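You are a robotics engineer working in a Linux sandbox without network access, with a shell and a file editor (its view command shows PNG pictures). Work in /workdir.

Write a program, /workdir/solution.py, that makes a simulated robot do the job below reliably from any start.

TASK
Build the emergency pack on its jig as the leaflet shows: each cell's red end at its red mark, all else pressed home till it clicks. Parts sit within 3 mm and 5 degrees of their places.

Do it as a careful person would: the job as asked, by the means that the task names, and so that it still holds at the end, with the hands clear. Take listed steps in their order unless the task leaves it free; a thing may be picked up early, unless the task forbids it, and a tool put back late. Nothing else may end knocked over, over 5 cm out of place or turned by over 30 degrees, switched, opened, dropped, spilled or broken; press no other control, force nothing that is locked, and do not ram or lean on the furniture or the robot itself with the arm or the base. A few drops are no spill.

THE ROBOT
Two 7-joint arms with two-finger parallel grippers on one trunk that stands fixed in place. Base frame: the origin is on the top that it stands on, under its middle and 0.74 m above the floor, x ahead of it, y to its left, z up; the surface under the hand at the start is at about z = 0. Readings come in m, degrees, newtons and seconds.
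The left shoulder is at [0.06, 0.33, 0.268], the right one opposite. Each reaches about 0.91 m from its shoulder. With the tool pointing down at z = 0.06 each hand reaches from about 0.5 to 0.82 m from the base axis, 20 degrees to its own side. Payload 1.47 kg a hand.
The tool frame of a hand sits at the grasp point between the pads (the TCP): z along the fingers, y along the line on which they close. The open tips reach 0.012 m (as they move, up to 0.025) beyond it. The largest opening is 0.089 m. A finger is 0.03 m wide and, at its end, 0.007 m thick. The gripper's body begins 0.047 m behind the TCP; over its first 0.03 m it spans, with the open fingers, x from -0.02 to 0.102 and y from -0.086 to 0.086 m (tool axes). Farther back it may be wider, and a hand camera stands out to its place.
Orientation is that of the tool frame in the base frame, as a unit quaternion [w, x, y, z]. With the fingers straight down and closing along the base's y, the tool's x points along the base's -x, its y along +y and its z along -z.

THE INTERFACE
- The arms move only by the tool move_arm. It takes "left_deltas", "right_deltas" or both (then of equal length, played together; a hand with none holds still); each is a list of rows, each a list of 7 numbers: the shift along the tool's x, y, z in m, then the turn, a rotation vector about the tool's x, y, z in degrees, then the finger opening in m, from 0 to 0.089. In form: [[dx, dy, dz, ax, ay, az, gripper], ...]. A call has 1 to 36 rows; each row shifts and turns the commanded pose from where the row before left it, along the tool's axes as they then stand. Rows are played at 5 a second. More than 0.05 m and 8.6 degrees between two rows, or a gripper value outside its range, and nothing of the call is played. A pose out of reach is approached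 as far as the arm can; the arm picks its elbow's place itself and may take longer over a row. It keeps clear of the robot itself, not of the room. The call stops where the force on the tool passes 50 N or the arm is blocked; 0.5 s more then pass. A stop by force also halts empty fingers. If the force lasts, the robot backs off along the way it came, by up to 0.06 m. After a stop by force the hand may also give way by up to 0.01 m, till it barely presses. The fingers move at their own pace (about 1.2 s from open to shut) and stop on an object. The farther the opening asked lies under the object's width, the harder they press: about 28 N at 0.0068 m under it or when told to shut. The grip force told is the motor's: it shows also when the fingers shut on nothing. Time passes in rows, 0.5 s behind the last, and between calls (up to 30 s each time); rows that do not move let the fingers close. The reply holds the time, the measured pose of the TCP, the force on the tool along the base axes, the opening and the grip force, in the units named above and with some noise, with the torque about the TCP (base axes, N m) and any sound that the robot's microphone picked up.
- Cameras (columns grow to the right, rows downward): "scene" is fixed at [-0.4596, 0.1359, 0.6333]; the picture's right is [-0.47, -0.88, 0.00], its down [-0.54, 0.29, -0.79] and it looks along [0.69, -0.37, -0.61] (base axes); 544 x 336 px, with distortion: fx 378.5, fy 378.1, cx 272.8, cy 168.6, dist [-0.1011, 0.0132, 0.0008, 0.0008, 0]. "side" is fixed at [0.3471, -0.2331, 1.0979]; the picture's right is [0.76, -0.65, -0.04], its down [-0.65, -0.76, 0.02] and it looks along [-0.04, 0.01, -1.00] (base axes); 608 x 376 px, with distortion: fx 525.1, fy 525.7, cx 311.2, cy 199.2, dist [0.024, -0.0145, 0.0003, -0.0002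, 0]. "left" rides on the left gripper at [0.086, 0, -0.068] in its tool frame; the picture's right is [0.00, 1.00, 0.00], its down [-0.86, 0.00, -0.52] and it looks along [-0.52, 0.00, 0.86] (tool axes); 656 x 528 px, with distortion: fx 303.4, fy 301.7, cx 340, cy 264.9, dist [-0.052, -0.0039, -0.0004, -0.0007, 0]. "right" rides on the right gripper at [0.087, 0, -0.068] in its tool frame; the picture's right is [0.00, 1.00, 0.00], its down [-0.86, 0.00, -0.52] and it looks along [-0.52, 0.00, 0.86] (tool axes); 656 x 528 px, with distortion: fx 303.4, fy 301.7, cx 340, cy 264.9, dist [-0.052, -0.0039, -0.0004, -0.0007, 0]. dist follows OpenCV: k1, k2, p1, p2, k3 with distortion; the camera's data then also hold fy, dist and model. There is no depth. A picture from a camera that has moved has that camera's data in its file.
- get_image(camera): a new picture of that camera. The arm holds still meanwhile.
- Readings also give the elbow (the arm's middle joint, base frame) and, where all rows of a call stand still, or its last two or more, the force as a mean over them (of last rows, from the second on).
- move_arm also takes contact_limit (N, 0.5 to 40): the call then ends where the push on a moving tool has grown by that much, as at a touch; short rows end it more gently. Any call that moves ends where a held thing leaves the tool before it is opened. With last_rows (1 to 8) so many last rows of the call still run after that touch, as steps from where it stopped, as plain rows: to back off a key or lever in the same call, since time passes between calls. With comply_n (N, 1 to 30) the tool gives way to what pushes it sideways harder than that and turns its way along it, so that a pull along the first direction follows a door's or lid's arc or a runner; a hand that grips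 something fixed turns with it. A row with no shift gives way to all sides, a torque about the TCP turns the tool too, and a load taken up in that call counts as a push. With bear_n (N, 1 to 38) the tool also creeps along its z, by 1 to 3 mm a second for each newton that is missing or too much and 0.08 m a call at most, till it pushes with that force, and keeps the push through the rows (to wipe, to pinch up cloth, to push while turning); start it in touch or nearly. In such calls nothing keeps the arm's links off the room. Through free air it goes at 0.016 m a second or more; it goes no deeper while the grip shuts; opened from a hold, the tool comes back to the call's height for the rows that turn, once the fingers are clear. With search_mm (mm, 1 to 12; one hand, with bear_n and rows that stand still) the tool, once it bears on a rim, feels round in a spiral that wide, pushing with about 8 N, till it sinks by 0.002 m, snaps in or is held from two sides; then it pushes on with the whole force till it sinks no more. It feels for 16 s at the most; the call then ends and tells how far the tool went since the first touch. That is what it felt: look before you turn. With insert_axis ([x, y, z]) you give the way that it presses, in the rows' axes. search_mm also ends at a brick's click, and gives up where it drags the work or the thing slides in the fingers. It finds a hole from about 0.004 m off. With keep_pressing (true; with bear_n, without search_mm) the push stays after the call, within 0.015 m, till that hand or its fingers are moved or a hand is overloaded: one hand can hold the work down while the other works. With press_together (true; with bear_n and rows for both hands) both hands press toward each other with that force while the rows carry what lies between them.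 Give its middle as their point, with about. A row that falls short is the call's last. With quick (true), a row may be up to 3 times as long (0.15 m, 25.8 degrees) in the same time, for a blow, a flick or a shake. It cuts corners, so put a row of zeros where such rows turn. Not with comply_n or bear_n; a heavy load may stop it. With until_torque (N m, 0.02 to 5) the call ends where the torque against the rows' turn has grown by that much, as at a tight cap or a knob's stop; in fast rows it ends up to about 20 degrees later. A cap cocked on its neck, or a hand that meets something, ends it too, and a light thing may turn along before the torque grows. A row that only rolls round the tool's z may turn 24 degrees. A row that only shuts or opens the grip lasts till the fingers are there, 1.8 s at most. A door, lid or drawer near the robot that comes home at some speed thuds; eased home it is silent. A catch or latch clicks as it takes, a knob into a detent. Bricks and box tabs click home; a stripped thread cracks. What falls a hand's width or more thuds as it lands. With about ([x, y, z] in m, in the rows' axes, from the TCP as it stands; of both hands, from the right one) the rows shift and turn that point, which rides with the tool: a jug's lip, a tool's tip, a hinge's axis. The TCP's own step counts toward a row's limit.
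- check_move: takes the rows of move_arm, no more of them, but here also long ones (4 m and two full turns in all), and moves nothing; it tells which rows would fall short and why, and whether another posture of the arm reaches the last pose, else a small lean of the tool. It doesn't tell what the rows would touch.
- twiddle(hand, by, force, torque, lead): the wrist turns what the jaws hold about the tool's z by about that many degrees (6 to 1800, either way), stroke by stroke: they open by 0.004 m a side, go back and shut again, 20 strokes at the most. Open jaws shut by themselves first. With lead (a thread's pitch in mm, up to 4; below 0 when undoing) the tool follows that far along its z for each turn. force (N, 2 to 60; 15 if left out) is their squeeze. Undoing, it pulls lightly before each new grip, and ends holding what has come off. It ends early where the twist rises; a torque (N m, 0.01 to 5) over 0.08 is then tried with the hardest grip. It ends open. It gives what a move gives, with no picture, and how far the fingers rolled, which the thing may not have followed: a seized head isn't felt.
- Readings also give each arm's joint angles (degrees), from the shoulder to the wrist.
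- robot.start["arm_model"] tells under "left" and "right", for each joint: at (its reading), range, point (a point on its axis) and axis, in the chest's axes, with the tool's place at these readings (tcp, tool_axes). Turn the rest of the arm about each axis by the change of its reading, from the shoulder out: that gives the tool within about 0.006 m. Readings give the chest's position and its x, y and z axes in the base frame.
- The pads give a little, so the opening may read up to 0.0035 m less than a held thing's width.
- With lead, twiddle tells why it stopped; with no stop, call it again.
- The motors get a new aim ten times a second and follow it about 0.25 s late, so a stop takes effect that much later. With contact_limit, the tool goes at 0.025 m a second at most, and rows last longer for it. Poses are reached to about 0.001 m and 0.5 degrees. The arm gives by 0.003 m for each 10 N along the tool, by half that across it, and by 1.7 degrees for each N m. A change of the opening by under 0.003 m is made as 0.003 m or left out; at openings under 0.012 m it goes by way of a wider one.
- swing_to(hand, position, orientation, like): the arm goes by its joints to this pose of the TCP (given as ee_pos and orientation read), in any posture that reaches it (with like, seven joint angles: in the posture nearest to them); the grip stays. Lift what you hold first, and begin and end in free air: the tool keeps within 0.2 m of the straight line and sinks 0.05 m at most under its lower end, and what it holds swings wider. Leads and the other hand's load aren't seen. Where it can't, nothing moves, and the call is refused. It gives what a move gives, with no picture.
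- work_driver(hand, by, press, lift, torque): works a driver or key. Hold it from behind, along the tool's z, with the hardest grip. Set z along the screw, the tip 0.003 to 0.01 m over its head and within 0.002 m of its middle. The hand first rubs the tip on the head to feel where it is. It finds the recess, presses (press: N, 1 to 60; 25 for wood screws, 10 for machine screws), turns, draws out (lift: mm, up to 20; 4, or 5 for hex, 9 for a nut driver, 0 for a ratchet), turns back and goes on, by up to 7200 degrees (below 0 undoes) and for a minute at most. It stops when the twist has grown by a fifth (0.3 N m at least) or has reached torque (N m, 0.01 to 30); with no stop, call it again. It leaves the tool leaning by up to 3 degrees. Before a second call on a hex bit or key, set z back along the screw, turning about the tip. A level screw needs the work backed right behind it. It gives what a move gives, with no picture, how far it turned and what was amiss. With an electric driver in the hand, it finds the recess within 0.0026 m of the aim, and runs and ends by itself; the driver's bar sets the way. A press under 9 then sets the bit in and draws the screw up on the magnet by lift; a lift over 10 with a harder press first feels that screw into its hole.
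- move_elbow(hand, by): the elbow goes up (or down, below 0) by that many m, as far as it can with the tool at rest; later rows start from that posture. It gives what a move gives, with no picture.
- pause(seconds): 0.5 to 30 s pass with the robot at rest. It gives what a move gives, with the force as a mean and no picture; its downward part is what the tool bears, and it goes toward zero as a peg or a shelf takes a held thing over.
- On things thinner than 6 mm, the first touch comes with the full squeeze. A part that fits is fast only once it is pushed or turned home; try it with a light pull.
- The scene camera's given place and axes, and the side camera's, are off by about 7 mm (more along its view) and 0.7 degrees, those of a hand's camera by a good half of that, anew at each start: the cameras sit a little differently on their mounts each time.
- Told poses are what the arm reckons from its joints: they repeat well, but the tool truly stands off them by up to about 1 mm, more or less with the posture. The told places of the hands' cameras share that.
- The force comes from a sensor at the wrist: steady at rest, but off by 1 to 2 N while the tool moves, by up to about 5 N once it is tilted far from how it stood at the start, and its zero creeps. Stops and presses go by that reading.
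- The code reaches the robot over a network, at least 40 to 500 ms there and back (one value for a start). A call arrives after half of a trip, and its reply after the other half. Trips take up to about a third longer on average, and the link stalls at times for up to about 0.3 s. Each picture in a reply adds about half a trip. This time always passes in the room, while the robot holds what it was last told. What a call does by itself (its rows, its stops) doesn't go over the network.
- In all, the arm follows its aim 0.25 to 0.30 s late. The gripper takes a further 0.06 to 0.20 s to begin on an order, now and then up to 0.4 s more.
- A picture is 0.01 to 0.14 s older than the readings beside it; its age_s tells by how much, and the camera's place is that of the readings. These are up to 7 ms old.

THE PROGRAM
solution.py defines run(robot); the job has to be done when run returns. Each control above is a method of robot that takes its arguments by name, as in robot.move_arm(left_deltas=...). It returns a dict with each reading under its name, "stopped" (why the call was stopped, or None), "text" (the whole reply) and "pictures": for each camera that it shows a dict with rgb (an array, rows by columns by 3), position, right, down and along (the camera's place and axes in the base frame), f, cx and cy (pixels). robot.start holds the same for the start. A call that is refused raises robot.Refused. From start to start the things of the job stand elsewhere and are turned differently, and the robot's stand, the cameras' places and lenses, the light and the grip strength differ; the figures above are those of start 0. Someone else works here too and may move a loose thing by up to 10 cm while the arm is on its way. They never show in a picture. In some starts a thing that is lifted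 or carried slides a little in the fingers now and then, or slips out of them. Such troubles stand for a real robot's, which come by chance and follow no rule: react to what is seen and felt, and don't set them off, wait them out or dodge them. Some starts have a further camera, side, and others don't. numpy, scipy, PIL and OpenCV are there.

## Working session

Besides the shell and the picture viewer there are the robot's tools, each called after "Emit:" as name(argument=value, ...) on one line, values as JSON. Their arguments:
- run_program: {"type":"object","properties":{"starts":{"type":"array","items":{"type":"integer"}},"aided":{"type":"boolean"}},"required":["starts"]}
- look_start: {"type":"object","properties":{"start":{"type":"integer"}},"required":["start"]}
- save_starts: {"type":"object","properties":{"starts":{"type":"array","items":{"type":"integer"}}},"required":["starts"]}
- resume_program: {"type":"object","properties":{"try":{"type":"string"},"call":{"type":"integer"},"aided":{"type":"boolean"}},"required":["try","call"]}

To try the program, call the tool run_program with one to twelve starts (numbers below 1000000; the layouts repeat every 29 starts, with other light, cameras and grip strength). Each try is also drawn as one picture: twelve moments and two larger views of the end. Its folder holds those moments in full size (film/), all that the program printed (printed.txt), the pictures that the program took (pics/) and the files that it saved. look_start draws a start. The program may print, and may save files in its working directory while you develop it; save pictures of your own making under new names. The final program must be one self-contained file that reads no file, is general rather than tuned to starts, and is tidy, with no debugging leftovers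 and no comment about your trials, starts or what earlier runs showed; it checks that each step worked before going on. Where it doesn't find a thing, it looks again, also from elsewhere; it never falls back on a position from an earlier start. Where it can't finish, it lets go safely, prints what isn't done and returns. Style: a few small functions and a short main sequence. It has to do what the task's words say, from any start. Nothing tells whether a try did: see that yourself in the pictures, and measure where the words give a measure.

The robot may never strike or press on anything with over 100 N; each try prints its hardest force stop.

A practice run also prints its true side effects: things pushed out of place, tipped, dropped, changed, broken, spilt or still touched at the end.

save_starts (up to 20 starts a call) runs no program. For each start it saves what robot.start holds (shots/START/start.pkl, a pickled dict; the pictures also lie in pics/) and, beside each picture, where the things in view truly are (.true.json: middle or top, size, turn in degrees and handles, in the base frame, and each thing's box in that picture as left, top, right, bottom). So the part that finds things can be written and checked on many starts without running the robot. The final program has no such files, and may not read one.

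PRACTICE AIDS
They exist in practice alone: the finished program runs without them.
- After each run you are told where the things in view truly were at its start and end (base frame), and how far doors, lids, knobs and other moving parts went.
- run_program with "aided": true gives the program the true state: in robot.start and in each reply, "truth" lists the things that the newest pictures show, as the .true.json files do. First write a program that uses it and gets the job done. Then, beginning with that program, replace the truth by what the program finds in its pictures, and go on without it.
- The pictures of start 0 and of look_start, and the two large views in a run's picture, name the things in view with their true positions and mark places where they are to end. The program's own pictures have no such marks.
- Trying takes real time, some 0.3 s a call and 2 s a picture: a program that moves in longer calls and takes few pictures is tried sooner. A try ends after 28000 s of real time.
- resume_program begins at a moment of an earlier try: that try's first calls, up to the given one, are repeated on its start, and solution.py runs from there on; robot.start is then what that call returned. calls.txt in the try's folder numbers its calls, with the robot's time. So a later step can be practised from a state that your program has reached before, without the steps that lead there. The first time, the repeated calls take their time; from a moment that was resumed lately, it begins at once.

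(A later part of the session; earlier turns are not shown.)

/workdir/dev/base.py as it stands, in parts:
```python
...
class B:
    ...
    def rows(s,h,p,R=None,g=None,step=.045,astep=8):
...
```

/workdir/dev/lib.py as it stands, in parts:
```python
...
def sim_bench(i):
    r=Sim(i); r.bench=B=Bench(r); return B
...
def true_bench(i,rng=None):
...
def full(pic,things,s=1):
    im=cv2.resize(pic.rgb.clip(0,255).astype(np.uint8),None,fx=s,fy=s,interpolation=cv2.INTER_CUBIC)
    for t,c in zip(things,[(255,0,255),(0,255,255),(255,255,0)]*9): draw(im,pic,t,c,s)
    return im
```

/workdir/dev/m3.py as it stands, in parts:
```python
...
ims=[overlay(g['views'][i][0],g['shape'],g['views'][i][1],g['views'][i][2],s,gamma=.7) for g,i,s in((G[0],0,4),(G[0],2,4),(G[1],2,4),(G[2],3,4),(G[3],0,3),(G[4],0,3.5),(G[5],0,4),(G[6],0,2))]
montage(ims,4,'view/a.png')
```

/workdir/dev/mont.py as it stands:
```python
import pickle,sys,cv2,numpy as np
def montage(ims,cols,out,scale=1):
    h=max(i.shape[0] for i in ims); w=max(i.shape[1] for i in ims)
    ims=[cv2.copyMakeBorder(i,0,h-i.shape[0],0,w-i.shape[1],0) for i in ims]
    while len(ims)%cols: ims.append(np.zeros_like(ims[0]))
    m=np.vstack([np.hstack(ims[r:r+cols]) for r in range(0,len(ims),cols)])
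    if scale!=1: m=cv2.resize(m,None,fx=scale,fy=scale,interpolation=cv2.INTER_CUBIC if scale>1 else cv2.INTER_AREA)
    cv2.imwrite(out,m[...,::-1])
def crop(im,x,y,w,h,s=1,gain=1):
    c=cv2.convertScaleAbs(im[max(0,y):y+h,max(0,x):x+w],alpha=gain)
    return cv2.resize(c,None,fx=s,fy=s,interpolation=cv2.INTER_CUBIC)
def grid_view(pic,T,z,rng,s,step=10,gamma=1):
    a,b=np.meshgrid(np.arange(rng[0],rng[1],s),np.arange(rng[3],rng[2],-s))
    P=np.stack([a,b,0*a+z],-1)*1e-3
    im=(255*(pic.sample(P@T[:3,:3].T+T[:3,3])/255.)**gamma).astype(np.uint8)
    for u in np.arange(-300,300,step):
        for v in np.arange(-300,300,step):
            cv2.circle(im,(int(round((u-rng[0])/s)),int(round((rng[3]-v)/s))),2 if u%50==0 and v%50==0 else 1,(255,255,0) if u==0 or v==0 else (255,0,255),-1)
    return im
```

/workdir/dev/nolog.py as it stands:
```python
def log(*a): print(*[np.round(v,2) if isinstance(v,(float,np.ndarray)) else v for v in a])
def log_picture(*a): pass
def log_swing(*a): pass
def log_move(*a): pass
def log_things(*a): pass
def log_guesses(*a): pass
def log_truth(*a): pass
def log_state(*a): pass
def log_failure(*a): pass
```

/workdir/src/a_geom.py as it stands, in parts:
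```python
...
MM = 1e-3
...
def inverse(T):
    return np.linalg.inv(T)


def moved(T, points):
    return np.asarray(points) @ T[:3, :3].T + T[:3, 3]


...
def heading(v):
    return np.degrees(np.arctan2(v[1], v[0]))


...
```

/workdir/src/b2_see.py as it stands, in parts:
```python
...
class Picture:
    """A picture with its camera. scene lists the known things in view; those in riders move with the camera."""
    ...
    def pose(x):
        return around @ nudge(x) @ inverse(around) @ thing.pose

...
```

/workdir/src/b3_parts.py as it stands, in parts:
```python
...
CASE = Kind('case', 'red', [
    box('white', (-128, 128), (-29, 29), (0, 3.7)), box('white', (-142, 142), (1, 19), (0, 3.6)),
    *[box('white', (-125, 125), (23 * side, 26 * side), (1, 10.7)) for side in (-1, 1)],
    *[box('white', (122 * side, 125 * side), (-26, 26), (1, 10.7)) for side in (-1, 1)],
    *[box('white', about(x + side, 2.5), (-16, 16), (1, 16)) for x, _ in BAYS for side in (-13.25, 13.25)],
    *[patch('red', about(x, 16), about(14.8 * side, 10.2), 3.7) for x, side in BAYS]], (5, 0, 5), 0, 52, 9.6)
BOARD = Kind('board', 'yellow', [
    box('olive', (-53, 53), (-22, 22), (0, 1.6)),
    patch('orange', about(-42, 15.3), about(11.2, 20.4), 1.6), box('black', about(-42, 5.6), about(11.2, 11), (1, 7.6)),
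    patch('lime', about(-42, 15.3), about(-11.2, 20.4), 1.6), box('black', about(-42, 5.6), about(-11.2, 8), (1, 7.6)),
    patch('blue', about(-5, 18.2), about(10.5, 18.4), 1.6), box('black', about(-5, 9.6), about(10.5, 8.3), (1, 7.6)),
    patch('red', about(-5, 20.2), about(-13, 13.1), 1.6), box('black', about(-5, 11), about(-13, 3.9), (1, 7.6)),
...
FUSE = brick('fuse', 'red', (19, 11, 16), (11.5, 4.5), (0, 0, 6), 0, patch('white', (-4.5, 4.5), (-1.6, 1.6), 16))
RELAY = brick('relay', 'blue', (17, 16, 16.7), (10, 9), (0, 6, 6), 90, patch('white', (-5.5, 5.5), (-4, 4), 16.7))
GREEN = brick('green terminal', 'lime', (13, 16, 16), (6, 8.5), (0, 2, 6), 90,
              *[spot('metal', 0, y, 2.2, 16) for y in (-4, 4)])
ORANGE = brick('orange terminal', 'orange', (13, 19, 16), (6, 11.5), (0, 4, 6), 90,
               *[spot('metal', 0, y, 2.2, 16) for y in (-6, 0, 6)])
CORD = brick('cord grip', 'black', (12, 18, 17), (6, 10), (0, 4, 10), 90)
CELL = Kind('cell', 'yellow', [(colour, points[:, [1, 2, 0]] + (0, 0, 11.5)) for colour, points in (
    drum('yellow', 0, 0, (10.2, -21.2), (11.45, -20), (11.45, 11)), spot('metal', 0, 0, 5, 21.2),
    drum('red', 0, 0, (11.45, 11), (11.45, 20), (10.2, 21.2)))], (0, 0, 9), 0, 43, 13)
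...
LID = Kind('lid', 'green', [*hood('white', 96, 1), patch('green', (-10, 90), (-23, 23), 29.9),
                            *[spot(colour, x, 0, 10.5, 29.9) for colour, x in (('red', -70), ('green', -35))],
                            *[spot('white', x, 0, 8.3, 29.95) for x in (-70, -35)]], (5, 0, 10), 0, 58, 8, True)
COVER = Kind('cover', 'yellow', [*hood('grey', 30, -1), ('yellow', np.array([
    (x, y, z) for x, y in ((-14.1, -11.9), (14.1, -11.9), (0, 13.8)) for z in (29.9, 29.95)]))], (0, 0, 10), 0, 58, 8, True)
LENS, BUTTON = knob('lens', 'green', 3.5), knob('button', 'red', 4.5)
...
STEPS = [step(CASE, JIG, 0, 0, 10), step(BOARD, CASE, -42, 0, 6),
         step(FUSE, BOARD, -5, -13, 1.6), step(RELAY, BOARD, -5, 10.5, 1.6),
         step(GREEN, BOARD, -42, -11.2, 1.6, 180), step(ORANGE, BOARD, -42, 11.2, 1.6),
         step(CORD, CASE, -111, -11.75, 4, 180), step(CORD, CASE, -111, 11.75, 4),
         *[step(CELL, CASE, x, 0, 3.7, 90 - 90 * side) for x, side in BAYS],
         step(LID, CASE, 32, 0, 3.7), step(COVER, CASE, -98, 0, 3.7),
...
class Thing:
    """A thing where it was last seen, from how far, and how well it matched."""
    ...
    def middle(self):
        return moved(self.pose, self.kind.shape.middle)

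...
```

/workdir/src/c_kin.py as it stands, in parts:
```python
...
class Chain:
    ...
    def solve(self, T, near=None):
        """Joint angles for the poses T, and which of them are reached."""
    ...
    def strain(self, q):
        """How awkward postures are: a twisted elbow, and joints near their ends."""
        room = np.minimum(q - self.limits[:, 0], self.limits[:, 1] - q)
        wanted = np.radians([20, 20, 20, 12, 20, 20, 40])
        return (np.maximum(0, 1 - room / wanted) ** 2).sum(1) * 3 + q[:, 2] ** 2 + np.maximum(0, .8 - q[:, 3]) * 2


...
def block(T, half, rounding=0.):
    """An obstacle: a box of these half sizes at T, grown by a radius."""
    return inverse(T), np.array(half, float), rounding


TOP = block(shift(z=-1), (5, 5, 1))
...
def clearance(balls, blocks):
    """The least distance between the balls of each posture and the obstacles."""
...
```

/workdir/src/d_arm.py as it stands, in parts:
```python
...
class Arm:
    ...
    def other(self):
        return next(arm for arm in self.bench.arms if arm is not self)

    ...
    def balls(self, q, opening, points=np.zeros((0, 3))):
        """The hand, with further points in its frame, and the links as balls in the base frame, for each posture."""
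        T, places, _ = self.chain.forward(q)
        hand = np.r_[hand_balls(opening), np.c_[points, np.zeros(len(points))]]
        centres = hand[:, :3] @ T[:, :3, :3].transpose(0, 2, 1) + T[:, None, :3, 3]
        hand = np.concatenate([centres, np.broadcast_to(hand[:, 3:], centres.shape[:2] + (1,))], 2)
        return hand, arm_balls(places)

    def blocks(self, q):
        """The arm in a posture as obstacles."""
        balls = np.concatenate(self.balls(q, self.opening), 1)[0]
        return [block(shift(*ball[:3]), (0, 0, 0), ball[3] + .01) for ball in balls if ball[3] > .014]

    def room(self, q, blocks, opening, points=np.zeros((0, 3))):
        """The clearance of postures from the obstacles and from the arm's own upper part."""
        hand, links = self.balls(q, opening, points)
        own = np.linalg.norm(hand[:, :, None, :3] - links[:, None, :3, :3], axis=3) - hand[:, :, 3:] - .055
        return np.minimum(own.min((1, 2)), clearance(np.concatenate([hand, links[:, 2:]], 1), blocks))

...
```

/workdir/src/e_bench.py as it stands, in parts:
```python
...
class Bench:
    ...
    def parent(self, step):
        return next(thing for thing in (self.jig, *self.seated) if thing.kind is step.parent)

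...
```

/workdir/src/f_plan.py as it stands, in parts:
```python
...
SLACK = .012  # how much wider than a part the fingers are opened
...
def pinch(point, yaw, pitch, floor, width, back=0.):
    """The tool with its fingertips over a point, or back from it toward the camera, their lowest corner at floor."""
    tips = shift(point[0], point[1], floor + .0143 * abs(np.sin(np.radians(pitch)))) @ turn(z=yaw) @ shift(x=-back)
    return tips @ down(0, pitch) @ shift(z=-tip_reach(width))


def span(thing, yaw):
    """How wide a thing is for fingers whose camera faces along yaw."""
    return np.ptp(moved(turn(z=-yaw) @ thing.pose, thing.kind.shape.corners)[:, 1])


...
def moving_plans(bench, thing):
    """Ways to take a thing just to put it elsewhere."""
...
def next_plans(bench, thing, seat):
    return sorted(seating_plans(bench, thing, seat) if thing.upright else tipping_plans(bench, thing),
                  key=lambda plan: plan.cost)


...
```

```bash
cd /workdir; export OMP_NUM_THREADS=1; (timeout 560 python3 dev/plantest.py 0 $(seq 0 14) > /tmp/p0.txt 2>&1 &) ; timeout 560 python3 dev/plantest.py 0 $(seq 15 28) > /tmp/p1.txt 2>&1; sleep 5; cat /tmp/p0.txt /tmp/p1.txt
```

```text
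0 case:[plan][plan][plan][plan][plan][plan][plan][plan][plan][plan][plan][plan]FAIL boar:MrSl1 fuse:MlTrSl1 gree:MlTrSl1 oran:MlTlSl0 cord:[put][put][put]MlTlSl1 cove:[plan][plan]MrMlSl1 swings 184 cpu 73
1 fuse:MlTlSl1 cove:MlSl0 swings 118 cpu 30
2 fuse:[plan][plan][plan][plan][plan][plan][plan][plan][plan][plan][plan][plan]FAIL gree:MrTrSr0 cord:MlTlSl0 cord:MrTrSr0 swings 131 cpu 19
3 gree:MrTrSr0 cord:MrTrSr1 cord:MrTrSr0 cove:MlSr3 swings 142 cpu 19
4 fuse:MrTlSl0 cord:MlTlSl2 cord:MrTlSl0 swings 149 cpu 15
5 fuse:[plan][plan][plan][plan][plan][plan][plan][plan][plan][plan][plan][plan]FAIL rela:MlSl0 oran:MlTrSr0 swings 131 cpu 14
6 rela:[look][look][look][look][look][look][look][look][look][look][look][look]FAIL swings 118 cpu 23
7 butt:MrSr0 swings 141 cpu 14
8 cell:[plan][plan][plan][plan][plan][plan][plan][plan][plan][plan][plan][plan]FAIL cove:[plan][plan][plan][plan][plan][plan][plan][plan][plan][plan][plan][plan]FAIL swings 131 cpu 21
9 lid:[plan][plan][plan][plan][plan][plan][plan][plan][plan][plan][plan][plan]FAIL cove:MrSr0 swings 127 cpu 17
10 fuse:MlTlSl1 gree:[plan][plan][plan][plan][plan][plan][plan][plan][plan][plan][plan][plan]FAIL swings 136 cpu 16
11 boar:[plan][plan][plan][plan][plan][plan][plan][plan][plan][plan][plan][plan]FAIL oran:MrTrSr0 cord:MlTlSr1 swings 147 cpu 27
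12 boar:MlSr1 gree:MlTlSr1 oran:[plan][plan][plan][plan][plan][plan][plan][plan][plan][plan][plan][plan]FAIL cord:MrTrSr1 cord:[plan][plan][plan][plan][plan][plan][plan][plan][plan][plan][plan][plan]FAIL cove:MlSr1 lens:[plan][plan][plan][plan][plan][plan][plan][plan][plan][plan][plan][plan]FAIL swings 140 cpu 29
13 cord:MrTrSr0 swings 141 cpu 12
14 rela:MlSl0 gree:MlTlSr1 oran:MlTlSl0 cord:[look][look][look][look][look][look][look][look][look][look][look][look]FAIL swings 127 cpu 13
15 gree:MlTlSl1 cord:MlTlSl0 swings 124 cpu 11
16 lens:MlSl0 swings 125 cpu 25
17 cove:MrSr0 swings 125 cpu 12
18 oran:MrTrSr0 cove:[look][look][look][look][look][look][look][look][look][look][look][look]FAIL swings 111 cpu 15
19 fuse:MrTrSr1 cord:MrTrSr1 cove:Sl3 swings 130 cpu 16
20 lid:MrSr0 swings 109 cpu 11
21 fuse:MrTrSr0 cove:MrSr0 swings 123 cpu 15
22  swings 138 cpu 13
23 cord:MrTrSr1 swings 122 cpu 12
```

```bash
cd /workdir; tail -5 /tmp/p1.txt; ps aux | grep plantest | head; cat lay.py
```

```text
19 fuse:MrTrSr1 cord:MrTrSr1 cove:Sl3 swings 130 cpu 16
20 lid:MrSr0 swings 109 cpu 11
21 fuse:MrTrSr0 cove:MrSr0 swings 123 cpu 15
22  swings 138 cpu 13
23 cord:MrTrSr1 swings 122 cpu 12
agent     4320  0.0  0.0   4320  2684 ?        S    14:58   0:00 grep plantest
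import json,glob,sys
def truth(i):
    T={}
    for f in glob.glob(f'shots/{i}/pics/*.true.json'):
        for t in json.load(open(f))['things']:
            T[(t['name'],tuple(t['centre']))]=t
    return sorted(T.values(),key=lambda t:t['name'])
if __name__=='__main__':
    names={}
    for i in range(29):
        for t in truth(i):
            names.setdefault(t['name'],[]).append((i,t))
    for n,l in names.items():
        print(n, set(tuple(t['size']) for i,t in l), set(k for i,t in l for k in t))
        print('   ',' '.join(f"{i}:({t['centre'][0]:.2f},{t['centre'][1]:.2f},{t['yaw']:.0f},t{t['tilt']})" for i,t in l))
```

```bash
cd /workdir; export OMP_NUM_THREADS=1; cat > dev/why.py <<'E'
import sys
from lib import *
def why(i,kind,n=0):
    B=true_bench(i)
    st=[s for s in STEPS if s.kind is kind][0]
    for s in STEPS[:STEPS.index(st)] if False else STEPS[:[id(x) for x in STEPS].index(id(st))]:
        t=next((t for t in B.loose if t.kind is s.kind),None)
        if t: B.loose.remove(t)
        B.seated.append(Thing(s.kind,B.parent(s).pose@s.seat))
    seat=B.parent(st).pose@st.seat
    for thing in [t for t in B.loose if t.kind is kind]:
        print(i,kind.name,thing.middle.round(3),'yaw',round(heading(thing.pose[:,0])),'feet',[round(float(np.linalg.norm(thing.middle[:2]-a.chain.foot)),3) for a in B.arms],'jig-frame',moved(inverse(B.jig.pose),thing.middle).round(3))
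        near=sorted(B.things,key=lambda t:np.linalg.norm(t.middle-thing.middle))[1:3]
        print('   near',[(t.kind.name,round(float(np.linalg.norm(t.middle-thing.middle)),3)) for t in near])
        print('   direct',[(p.arm.name,round(p.cost,1)) for p in next_plans(B,thing,seat)],'moving',[(p.arm.name,round(p.cost,1)) for p in moving_plans(B,thing)])
    return B
if __name__=='__main__':
  for i,k in ((0,CASE),(0,COVER),(2,FUSE),(5,FUSE),(6,RELAY),(8,CELL),(8,COVER),(9,LID),(10,GREEN),(11,BOARD),(12,ORANGE),(12,CORD),(12,LENS),(14,CORD),(18,COVER)):
    why(i,k)
E
time python3 dev/why.py
```

```text
0 case [ 0.169 -0.284  0.008] yaw -46 feet [0.624, 0.118] jig-frame [-0.053 -0.178  0.008]
   near [('fuse', 0.089), ('cord grip', 0.136)]
   direct [] moving []
0 cover [ 0.6   -0.438  0.015] yaw 86 feet [0.939, 0.551] jig-frame [ 0.374 -0.011  0.015]
   near [('button', 0.086), ('lens', 0.179)]
   direct [] moving [('right', np.float64(0.3)), ('right', np.float64(0.3))]
2 fuse [0.082 0.047 0.006] yaw 1 feet [0.284, 0.378] jig-frame [-0.101 -0.262  0.006]
   near [('orange terminal', 0.093), ('green terminal', 0.1)]
   direct [] moving []
5 fuse [0.175 0.421 0.006] yaw 153 feet [0.147, 0.76] jig-frame [-0.325 -0.172  0.006]
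   near [('relay', 0.057), ('orange terminal', 0.08)]
   direct [] moving []
6 relay [0.139 0.429 0.008] yaw -168 feet [0.127, 0.763] jig-frame [-0.394 -0.179  0.008]
   near [('orange terminal', 0.226), ('cord grip', 0.29)]
   direct [] moving []
8 cell [ 0.191 -0.272  0.015] yaw -93 feet [0.616, 0.143] jig-frame [ 0.207 -0.111  0.015]
   near [('cell', 0.048), ('cell', 0.096)]
   direct [('left', np.float64(0.7))] moving [('left', np.float64(1.2)), ('left', np.float64(1.0))]
8 cell [ 0.189 -0.32   0.015] yaw -93 feet [0.663, 0.129] jig-frame [ 0.255 -0.11   0.015]
   near [('cell', 0.048), ('cell', 0.048)]
   direct [('left', np.float64(1.1))] moving [('left', np.float64(1.8)), ('left', np.float64(1.8))]
8 cell [ 0.187 -0.368  0.015] yaw -93 feet [0.709, 0.133] jig-frame [ 0.303 -0.109  0.015]
   near [('cell', 0.048), ('cell', 0.096)]
   direct [] moving []
8 cover [ 0.025 -0.118  0.015] yaw -169 feet [0.449, 0.215] jig-frame [ 0.062 -0.284  0.015]
   near [('cell', 0.285), ('cell', 0.286)]
   direct [] moving []
9 lid [0.774 0.128 0.015] yaw 77 feet [0.742, 0.848] jig-frame [0.289 0.138 0.015]
   near [('lens', 0.16), ('cell', 0.232)]
   direct [] moving []
10 green terminal [0.443 0.149 0.007] yaw -14 feet [0.423, 0.613] jig-frame [0.015 0.086 0.007]
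   near [('jig', 0.088), ('case', 0.088)]
   direct [] moving []
11 board [-0.017 -0.14   0.009] yaw 74 feet [0.476, 0.205] jig-frame [-0.27  -0.272  0.009]
   near [('relay', 0.155), ('cord grip', 0.157)]
   direct [] moving []
12 orange terminal [0.137 0.375 0.007] yaw 36 feet [0.089, 0.709] jig-frame [-0.248 -0.15   0.007]
   near [('cord grip', 0.073), ('green terminal', 0.216)]
   direct [] moving []
12 cord grip [0.206 0.351 0.006] yaw 111 feet [0.148, 0.696] jig-frame [-0.226 -0.08   0.006]
   near [('green terminal', 0.159), ('orange terminal', 0.17)]
   direct [] moving [('right', np.float64(1.7)), ('right', np.float64(1.7))]
12 cord grip [0.051 0.059 0.006] yaw 32 feet [0.271, 0.389] jig-frame [ 0.071 -0.225  0.006]
   near [('lens', 0.063), ('cell', 0.178)]
   direct [] moving []
12 lens [0.007 0.104 0.007] yaw 77 feet [0.232, 0.437] jig-frame [ 0.027 -0.27   0.007]
   near [('fuse', 0.269), ('cell', 0.271)]
   direct [] moving []
14 cord grip [0.335 0.389 0.006] yaw -147 feet [0.281, 0.77] jig-frame [-0.25  -0.025  0.006]
   near [('green terminal', 0.167), ('orange terminal', 0.171)]
   direct [('right', np.float64(0.6))] moving [('left', np.float64(1.1)), ('right', np.float64(1.3)), ('left', np.float64(1.6)), ('right', np.float64(1.5)), ('left', np.float64(3.0)), ('right', np.float64(1.3)), ('left', np.float64(1.4)), ('right', np.float64(1.5))]
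14 cord grip [0.089 0.419 0.006] yaw -1 feet [0.094, 0.75] jig-frame [-0.284 -0.271  0.006]
   near [('cord grip', 0.248), ('green terminal', 0.328)]
   direct [] moving []
18 cover [ 0.145 -0.437  0.015] yaw 47 feet [0.772, 0.137] jig-frame [ 0.274 -0.213  0.015]
   near [('cell', 0.273), ('cell', 0.296)]
   direct [] moving []
real	0m5.862s
user	0m5.132s
sys	0m0.269s
```

```bash
cd /workdir; ls shots/12/pics; ./r <<'E'
from lib import *
ims=[]
for i in (0,2,12,14,8,11):
    f=glob.glob(f'shots/{i}/pics/*scene.png')[0]
    im=cv2.imread(f); im=cv2.resize(im,(816,504)); cv2.putText(im,str(i),(10,30),0,1,(0,0,255),2); ims.append(im)
cv2.imwrite('view/a.png',np.vstack([np.hstack(ims[k:k+2]) for k in (0,2,4)]))
E
```

```text
000_left.json
000_left.png
000_left.true.json
000_right.json
000_right.png
000_right.true.json
000_scene.json
000_scene.png
000_scene.true.json
000_side.json
000_side.png
000_side.true.json
```

View /workdir/view/a.png

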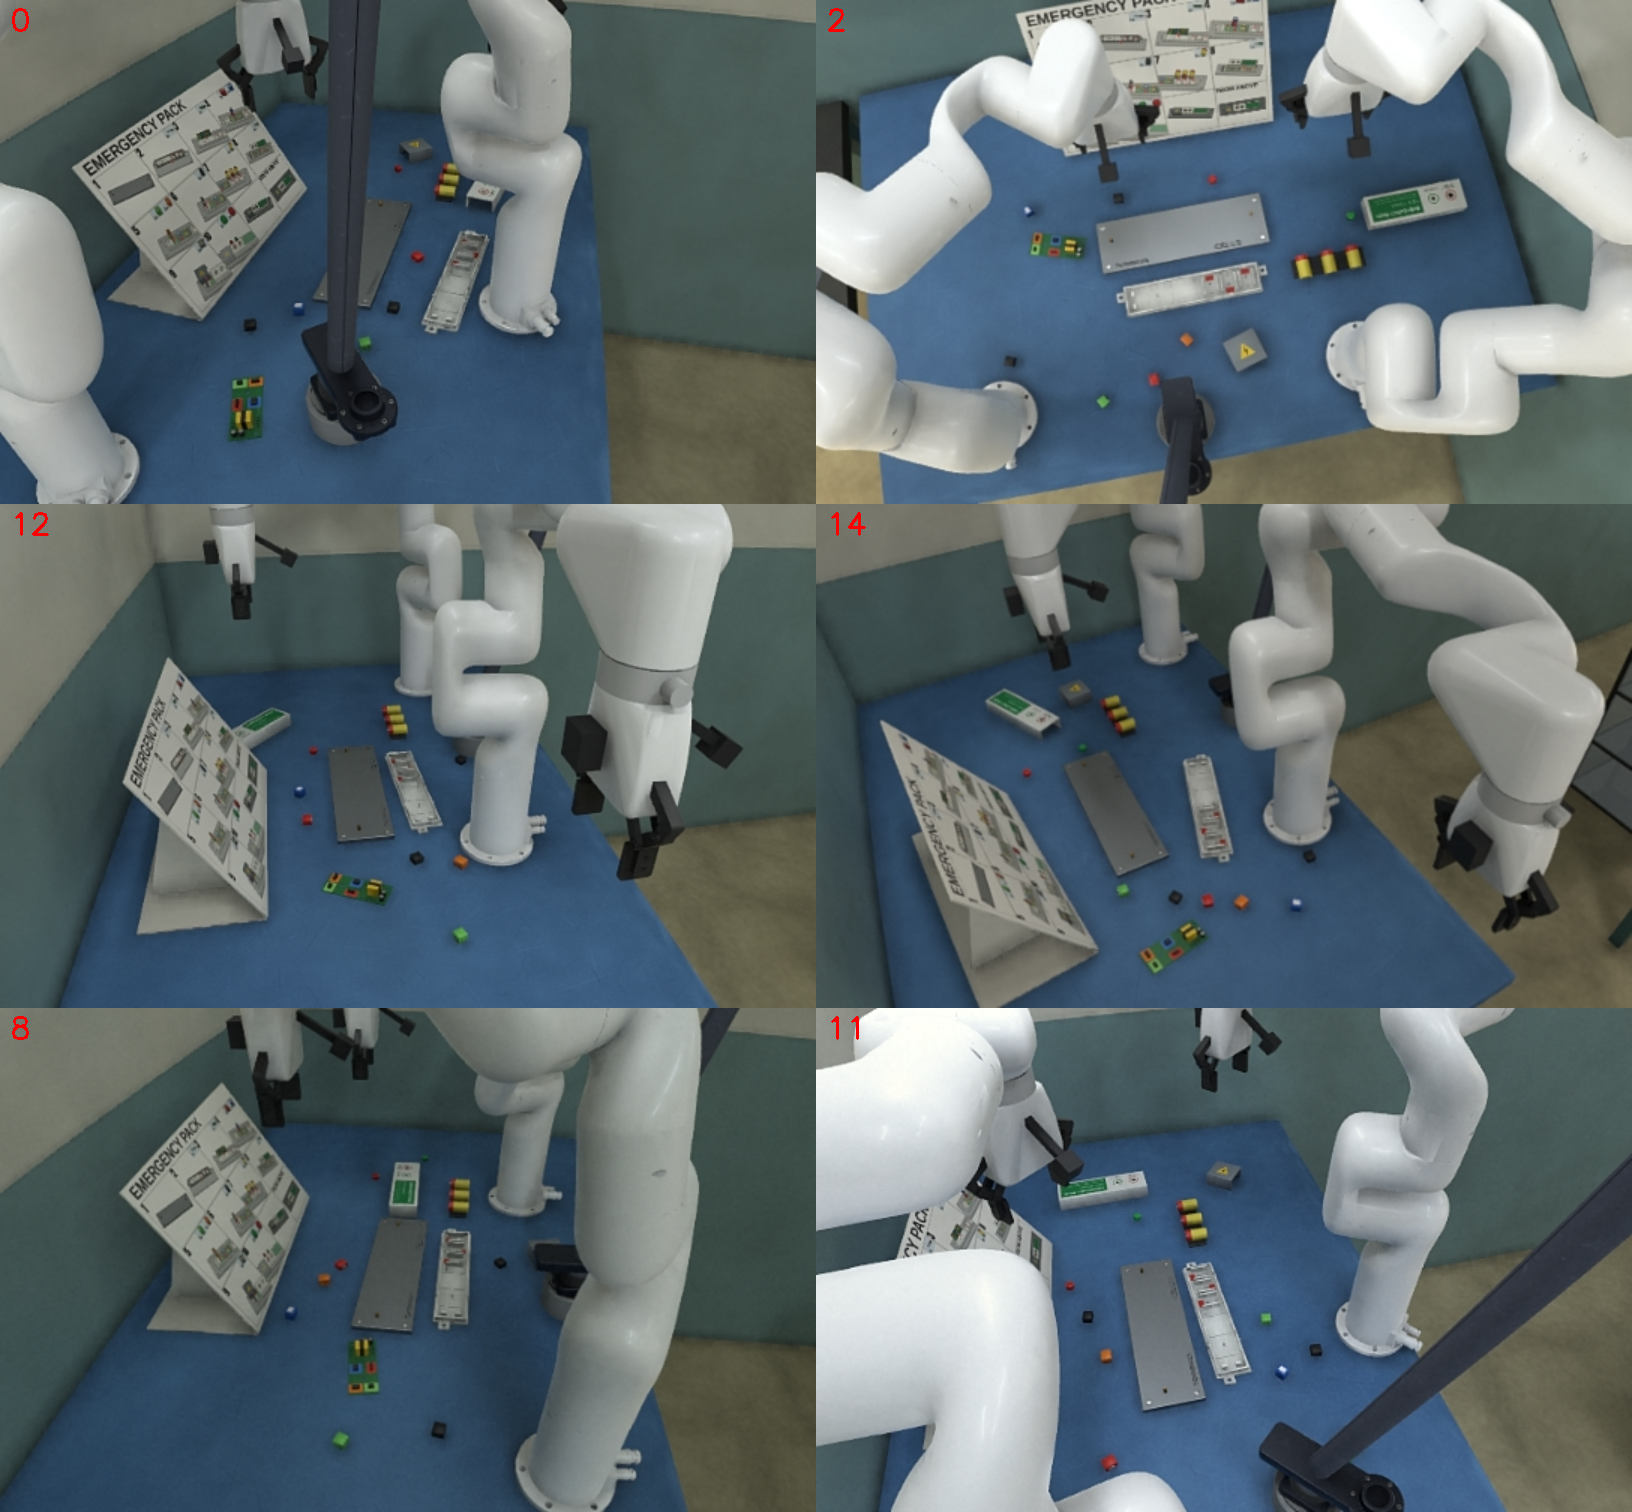

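```bash
cd /workdir; export OMP_NUM_THREADS=1; cat > dev/why2.py <<'E'
import sys
from lib import *
def setup(i,kind):
    B=true_bench(i)
    for s in STEPS[:[s.kind for s in STEPS].index(kind)]:
        t=next((t for t in B.loose if t.kind is s.kind),None)
        if t: B.loose.remove(t)
        B.seated.append(Thing(s.kind,B.parent(s).pose@s.seat))
    return B
def broad(i,kind,idx=0):
    B=setup(i,kind); thing=[t for t in B.loose if t.kind is kind][idx]
    print('==',i,kind.name,thing.middle.round(3))
    level = thing.pose[:3, np.argmin(abs(thing.pose[2, :2]) + (0, -.5))]
    G=[]
    for yaw in heading(level) - 90 + np.arange(0, 360, 90 if kind.small else 180):
        width = span(thing, yaw) if kind.small else kind.width
        for dx in ([0] if kind.shape.size[0]<.07 else [-.04,0,.04]):
          point = (*thing.middle[:2], 1.5 * MM) if kind.small else moved(thing.pose, kind.hold+(dx,0,0))
          for pitch in range(-70,71,10):
            G.append((round(yaw),pitch,dx,width,pinch(point, yaw, pitch, point[2], width, -np.clip(.3 * pitch, -8, 8) * MM)))
    others=[TOP]+[t.block() for t in B.things if t is not thing]
    for arm in B.arms:
        q,ok=arm.chain.solve([g[-1] for g in G]); rows=[]
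        for g,qq,o in zip(G,q,ok):
            if o:
                w=g[3]+SLACK
                h,l=arm.balls(qq,w); bb=np.concatenate([h,l[:,2:]],1)
                own=arm.room(qq,[],w)[0]; st=[clearance(bb,[b])[0] for b in B.fixed]; oth=clearance(bb,arm.other.blocks(arm.other.rest))[0]; near=clearance(bb,others)[0]
                rows.append((min(own,min(st),oth,near+.008),g[:3],own,min(st),int(np.argmin(st)),oth,near,arm.chain.strain(qq[None])[0]))
        rows.sort(key=lambda r:-r[0]-.0001*-abs(r[1][1])*.1)
        print(arm.name,len(rows))
        for r in rows[:4]: print('    ',r[1],'own %.3f fixed %.3f(%d) other %.3f near %.4f strain %.1f'%r[2:])
if __name__=='__main__':
  for a in ((0,CASE),(2,FUSE),(5,FUSE),(6,RELAY),(8,CELL,2),(8,COVER),(9,LID),(10,GREEN),(11,BOARD),(12,ORANGE),(12,CORD,1),(12,LENS),(14,CORD,1),(18,COVER)):
    broad(*a)
E
time python3 dev/why2.py
```

```text
== 0 case [ 0.169 -0.284  0.008]
left 60
     (-46, -20, 0) own 0.345 fixed 0.003(10) other 0.055 near 0.0069 strain 0.4
     (134, -60, -0.04) own 0.323 fixed 0.002(7) other 0.126 near 0.0056 strain 0.4
     (-46, -10, 0.04) own 0.363 fixed 0.002(10) other 0.054 near 0.0072 strain 0.3
     (134, -50, -0.04) own 0.320 fixed -0.001(8) other 0.097 near 0.0060 strain 0.1
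right 31
     (-46, -50, 0.04) own 0.218 fixed 0.035(10) other 0.427 near 0.0060 strain 2.5
     (-46, -60, 0) own 0.220 fixed 0.019(7) other 0.488 near 0.0056 strain 1.4
     (-46, -60, 0.04) own 0.223 fixed 0.042(7) other 0.505 near 0.0056 strain 1.3
     (-46, -70, 0) own 0.217 fixed 0.019(7) other 0.502 near -0.0015 strain 1.0
== 2 fuse [0.082 0.047 0.006]
left 44
     (1, -50, 0) own 0.290 fixed 0.010(0) other 0.328 near 0.0010 strain 1.1
     (1, -60, 0) own 0.295 fixed 0.012(0) other 0.347 near 0.0009 strain 1.0
     (181, 40, 0) own 0.276 fixed 0.008(0) other 0.302 near 0.0011 strain 0.0
     (1, -40, 0) own 0.276 fixed 0.008(0) other 0.303 near 0.0011 strain 0.8
right 56
     (1, -50, 0) own 0.336 fixed 0.010(0) other 0.266 near 0.0010 strain 0.5
     (1, -60, 0) own 0.335 fixed 0.012(0) other 0.281 near 0.0009 strain 0.6
     (1, -40, 0) own 0.323 fixed 0.008(0) other 0.238 near 0.0011 strain 0.3
     (181, 40, 0) own 0.323 fixed 0.008(0) other 0.235 near 0.0011 strain 0.0
== 5 fuse [0.175 0.421 0.006]
left 25
     (243, 40, 0) own 0.258 fixed 0.026(6) other 0.512 near 0.0012 strain 0.0
     (63, -50, 0) own 0.218 fixed 0.059(3) other 0.636 near 0.0011 strain 1.7
     (333, -50, 0) own 0.223 fixed 0.026(6) other 0.503 near 0.0010 strain 2.4
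     (63, -60, 0) own 0.214 fixed 0.061(3) other 0.676 near 0.0010 strain 1.3
right 14
     (243, -50, 0) own 0.302 fixed -0.030(2) other 0.103 near 0.0011 strain 0.3
     (243, -60, 0) own 0.273 fixed -0.035(2) other 0.143 near 0.0010 strain 0.1
     (243, -70, 0) own 0.253 fixed -0.038(4) other 0.167 near -0.0268 strain 0.0
     (63, 50, 0) own 0.302 fixed -0.045(4) other 0.103 near -0.0124 strain 0.5
== 6 relay [0.139 0.429 0.008]
left 24
     (102, -50, 0) own 0.214 fixed 0.029(6) other 0.521 near 0.0010 strain 2.7
     (12, -50, 0) own 0.217 fixed 0.037(3) other 0.441 near 0.0010 strain 2.3
     (102, -60, 0) own 0.219 fixed 0.038(3) other 0.569 near 0.0009 strain 1.3
     (12, -60, 0) own 0.215 fixed 0.039(3) other 0.421 near 0.0009 strain 1.3
right 14
     (-78, -50, 0) own 0.302 fixed -0.009(4) other 0.151 near 0.0010 strain 0.3
     (102, 50, 0) own 0.302 fixed -0.009(4) other 0.151 near -0.0124 strain 0.5
     (-78, -60, 0) own 0.274 fixed -0.013(4) other 0.192 near 0.0009 strain 0.1
     (-78, -70, 0) own 0.253 fixed -0.017(3) other 0.209 near -0.0265 strain 0.0
== 8 cell [ 0.187 -0.368  0.015]
left 16
     (87, -60, 0) own 0.266 fixed 0.010(8) other 0.206 near 0.0008 strain 0.0
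     (87, -50, 0) own 0.288 fixed 0.007(8) other 0.181 near 0.0130 strain 0.0
     (-93, 50, 0) own 0.292 fixed 0.007(8) other 0.181 near -0.0021 strain 0.5
     (-93, 40, 0) own 0.312 fixed 0.004(8) other 0.145 near 0.0083 strain 0.3
right 13
     (-93, -60, 0) own 0.224 fixed 0.033(7) other 0.573 near 0.0127 strain 1.5
     (-93, -70, 0) own 0.221 fixed 0.019(13) other 0.620 near 0.0064 strain 1.1
     (-93, -50, 0) own 0.212 fixed 0.002(10) other 0.477 near 0.0130 strain 2.4
     (87, 50, 0) own 0.238 fixed 0.002(10) other 0.476 near -0.0021 strain 0.0
== 8 cover [ 0.025 -0.118  0.015]
left 30
     (11, -70, 0) own 0.351 fixed 0.007(0) other 0.228 near 0.0032 strain 0.8
     (11, -60, 0) own 0.341 fixed 0.006(0) other 0.216 near 0.0108 strain 0.6
     (-169, -70, 0) own 0.343 fixed 0.005(0) other 0.211 near 0.0032 strain 0.4
     (11, -50, 0) own 0.332 fixed 0.004(0) other 0.193 near 0.0113 strain 0.3
right 23
     (11, -70, 0) own 0.261 fixed 0.007(0) other 0.397 near 0.0032 strain 1.1
     (11, -60, 0) own 0.265 fixed 0.006(0) other 0.374 near 0.0108 strain 1.4
     (11, -50, 0) own 0.253 fixed 0.004(0) other 0.334 near 0.0113 strain 1.7
     (-169, -60, 0) own 0.249 fixed 0.003(0) other 0.397 near 0.0108 strain 4.1
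== 9 lid [0.774 0.128 0.015]
left 0
right 6
     (257, -50, -0.04) own 0.334 fixed 0.090(11) other 0.365 near 0.0113 strain 0.2
     (257, -60, -0.04) own 0.337 fixed 0.092(11) other 0.379 near 0.0108 strain 0.1
     (257, -70, -0.04) own 0.340 fixed 0.092(11) other 0.398 near 0.0032 strain 0.0
     (77, 50, -0.04) own 0.334 fixed 0.090(11) other 0.365 near -0.0060 strain 0.2
== 10 green terminal [0.443 0.149 0.007]
left 59
     (166, -50, 0) own 0.143 fixed 0.012(11) other 0.404 near 0.0006 strain 0.0
     (166, -40, 0) own 0.170 fixed 0.009(11) other 0.431 near 0.0011 strain 0.0
     (-14, -10, 0) own 0.338 fixed 0.005(11) other 0.381 near 0.0014 strain 1.2
     (-14, 30, 0) own 0.206 fixed 0.005(11) other 0.408 near 0.0011 strain 1.0
right 44
     (166, -50, 0) own 0.366 fixed 0.012(11) other 0.167 near 0.0006 strain 0.0
     (166, -40, 0) own 0.362 fixed 0.009(11) other 0.185 near 0.0011 strain 0.0
     (-14, -10, 0) own 0.370 fixed 0.005(11) other 0.276 near 0.0014 strain 0.0
     (166, -30, 0) own 0.360 fixed 0.005(11) other 0.205 near 0.0011 strain 0.0
== 11 board [-0.017 -0.14   0.009]
left 81
     (74, 20, -0.04) own 0.378 fixed -0.023(2) other 0.031 near 0.0080 strain 0.0
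     (74, 20, 0.04) own 0.363 fixed -0.026(2) other 0.064 near 0.0080 strain 0.0
     (74, 30, 0) own 0.378 fixed -0.026(2) other 0.031 near 0.0079 strain 0.0
     (74, -30, -0.04) own 0.247 fixed -0.028(2) other 0.174 near 0.0079 strain 0.0
right 56
     (74, -20, 0) own 0.254 fixed -0.012(2) other 0.276 near 0.0080 strain 1.3
     (74, -30, -0.04) own 0.243 fixed -0.012(2) other 0.281 near 0.0079 strain 1.7
     (74, -10, 0.04) own 0.248 fixed -0.020(2) other 0.277 near 0.0081 strain 0.9
     (74, -20, -0.04) own 0.236 fixed -0.020(10) other 0.313 near 0.0080 strain 0.8
== 12 orange terminal [0.137 0.375 0.007]
left 19
     (36, -60, 0) own 0.191 fixed 0.012(3) other 0.687 near 0.0010 strain 1.5
     (36, -70, 0) own 0.190 fixed 0.015(3) other 0.706 near -0.0042 strain 1.1
     (306, -60, 0) own 0.214 fixed -0.001(3) other 0.328 near 0.0009 strain 1.5
     (306, -70, 0) own 0.211 fixed -0.001(3) other 0.297 near -0.0042 strain 1.0
right 32
     (306, -50, 0) own 0.346 fixed -0.001(3) other 0.102 near 0.0010 strain 0.0
     (306, -60, 0) own 0.352 fixed -0.001(3) other 0.131 near 0.0009 strain 0.0
     (306, -70, 0) own 0.360 fixed -0.001(3) other 0.159 near -0.0042 strain 0.2
     (126, 40, 0) own 0.345 fixed -0.004(4) other 0.081 near 0.0011 strain 0.0
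== 12 cord grip [0.051 0.059 0.006]
left 57
     (32, -70, 0) own 0.241 fixed 0.002(0) other 0.406 near -0.0042 strain 1.0
     (212, 50, 0) own 0.221 fixed -0.004(6) other 0.395 near -0.0124 strain 0.0
     (32, -50, 0) own 0.221 fixed -0.004(6) other 0.373 near 0.0010 strain 1.6
     (212, 40, 0) own 0.209 fixed -0.016(6) other 0.371 near 0.0011 strain 0.0
right 60
     (32, -70, 0) own 0.318 fixed 0.002(0) other 0.202 near -0.0042 strain 0.5
     (32, -60, 0) own 0.325 fixed -0.001(0) other 0.176 near 0.0010 strain 0.5
     (32, -50, 0) own 0.329 fixed -0.003(0) other 0.150 near 0.0010 strain 0.5
     (212, 50, 0) own 0.354 fixed -0.003(0) other 0.138 near -0.0124 strain 0.0
== 12 lens [0.007 0.104 0.007]
left 42
     (167, -50, 0) own 0.266 fixed 0.011(0) other 0.391 near 0.0010 strain 1.8
     (167, -40, 0) own 0.249 fixed 0.006(0) other 0.372 near 0.0010 strain 1.0
     (347, 40, 0) own 0.249 fixed 0.006(0) other 0.372 near 0.0010 strain 0.0
     (257, -10, 0) own 0.238 fixed -0.004(1) other 0.286 near 0.0014 strain 2.4
right 58
     (167, -60, 0) own 0.350 fixed 0.006(2) other 0.204 near 0.0009 strain 0.4
     (167, -70, 0) own 0.337 fixed 0.018(0) other 0.227 near -0.0042 strain 0.4
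     (77, -20, 0) own 0.339 fixed -0.001(6) other 0.042 near 0.0012 strain 0.9
     (257, 20, 0) own 0.370 fixed -0.001(6) other 0.042 near 0.0012 strain 0.0
== 14 cord grip [0.089 0.419 0.006]
left 21
     (89, -60, 0) own 0.197 fixed 0.013(3) other 0.604 near 0.0009 strain 1.4
     (-1, -60, 0) own 0.213 fixed 0.004(3) other 0.385 near 0.0010 strain 1.5
     (-1, -70, 0) own 0.211 fixed 0.004(3) other 0.393 near -0.0042 strain 1.0
     (89, -70, 0) own 0.195 fixed 0.016(3) other 0.649 near -0.0042 strain 1.1
right 14
     (269, -70, 0) own 0.254 fixed -0.065(4) other 0.171 near -0.0287 strain 0.0
     (89, 70, 0) own 0.254 fixed -0.065(4) other 0.186 near -0.0582 strain 0.6
     (89, 40, 0) own 0.310 fixed -0.066(4) other 0.068 near 0.0011 strain 0.1
     (269, -40, 0) own 0.312 fixed -0.066(4) other 0.068 near 0.0011 strain 0.0
== 18 cover [ 0.145 -0.437  0.015]
left 12
     (47, -60, 0) own 0.352 fixed 0.016(8) other 0.137 near 0.0108 strain 0.0
     (47, -50, 0) own 0.348 fixed 0.012(8) other 0.113 near 0.0113 strain 0.0
     (47, -70, 0) own 0.356 fixed 0.014(7) other 0.164 near 0.0032 strain 0.0
     (227, 50, 0) own 0.349 fixed 0.012(8) other 0.113 near -0.0060 strain 0.0
right 13
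     (47, -70, 0) own 0.229 fixed 0.014(7) other 0.320 near 0.0032 strain 1.1
     (227, -70, 0) own 0.225 fixed 0.028(7) other 0.543 near 0.0032 strain 2.6
     (47, -60, 0) own 0.218 fixed 0.002(10) other 0.464 near 0.0108 strain 2.8
     (47, 50, 0) own 0.238 fixed -0.002(10) other 0.505 near -0.0060 strain 0.0
real	0m5.009s
user	0m4.833s
sys	0m0.122s
```

```bash
cd /workdir; export OMP_NUM_THREADS=1; cat dev/ed.py; ./r <<'E'
from lib import *
# overlay stand model on pictures that show the pole and feet well
def overlay(pic,blocks,s=2):
    im=cv2.resize(pic.rgb.clip(0,255).astype(np.uint8),None,fx=s,fy=s,interpolation=cv2.INTER_CUBIC)
    h,w=im.shape[:2]; g=np.stack(np.meshgrid((np.arange(w)+.5)/s-.5,(np.arange(h)+.5)/s-.5),-1)[::2,::2]
    rays=pic.rays(g)@pic.camera[:3,:3].T; rays/=np.linalg.norm(rays,axis=1)[:,None]
    for b in blocks:
        t=np.full(len(rays),.05)
        for k in range(40):
            d=clearance(np.c_[pic.eye+rays*t[:,None],np.zeros(len(t))][:,None],[b]); t=np.minimum(t+np.maximum(d,0),3)
        m=((d<1e-3)&((pic.eye+rays*t[:,None])[:,2]>-.001)).reshape(g.shape[:2]).astype(np.uint8)
        cs,_=cv2.findContours(cv2.resize(m,(w,h),interpolation=0),cv2.RETR_LIST,cv2.CHAIN_APPROX_NONE); cv2.drawContours(im,cs,-1,(255,0,255),1)
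    return im
ims=[]
for i,c in ((0,'scene'),(11,'scene'),(2,'scene'),(8,'scene')):
    B=sim_bench(i); pic=Picture(B.robot.start['pictures'][c]); ims.append(overlay(pic,B.stand,1.6 if 0 else 2)[:672,:1088])
ims=[cv2.resize(i,(900,556)) for i in ims]
cv2.imwrite('view/a.png',np.vstack([np.hstack(ims[:2]),np.hstack(ims[2:])])[...,::-1])
E
```

```text
def sub(p,*pairs):
    p=p if p.startswith(('/','dev/')) else '/workdir/src/'+p
    s=open(p).read()
    for a,b in pairs:
        assert a in s,(p,a)
        s=s.replace(a,b)
    open(p,'w').write(s)
```

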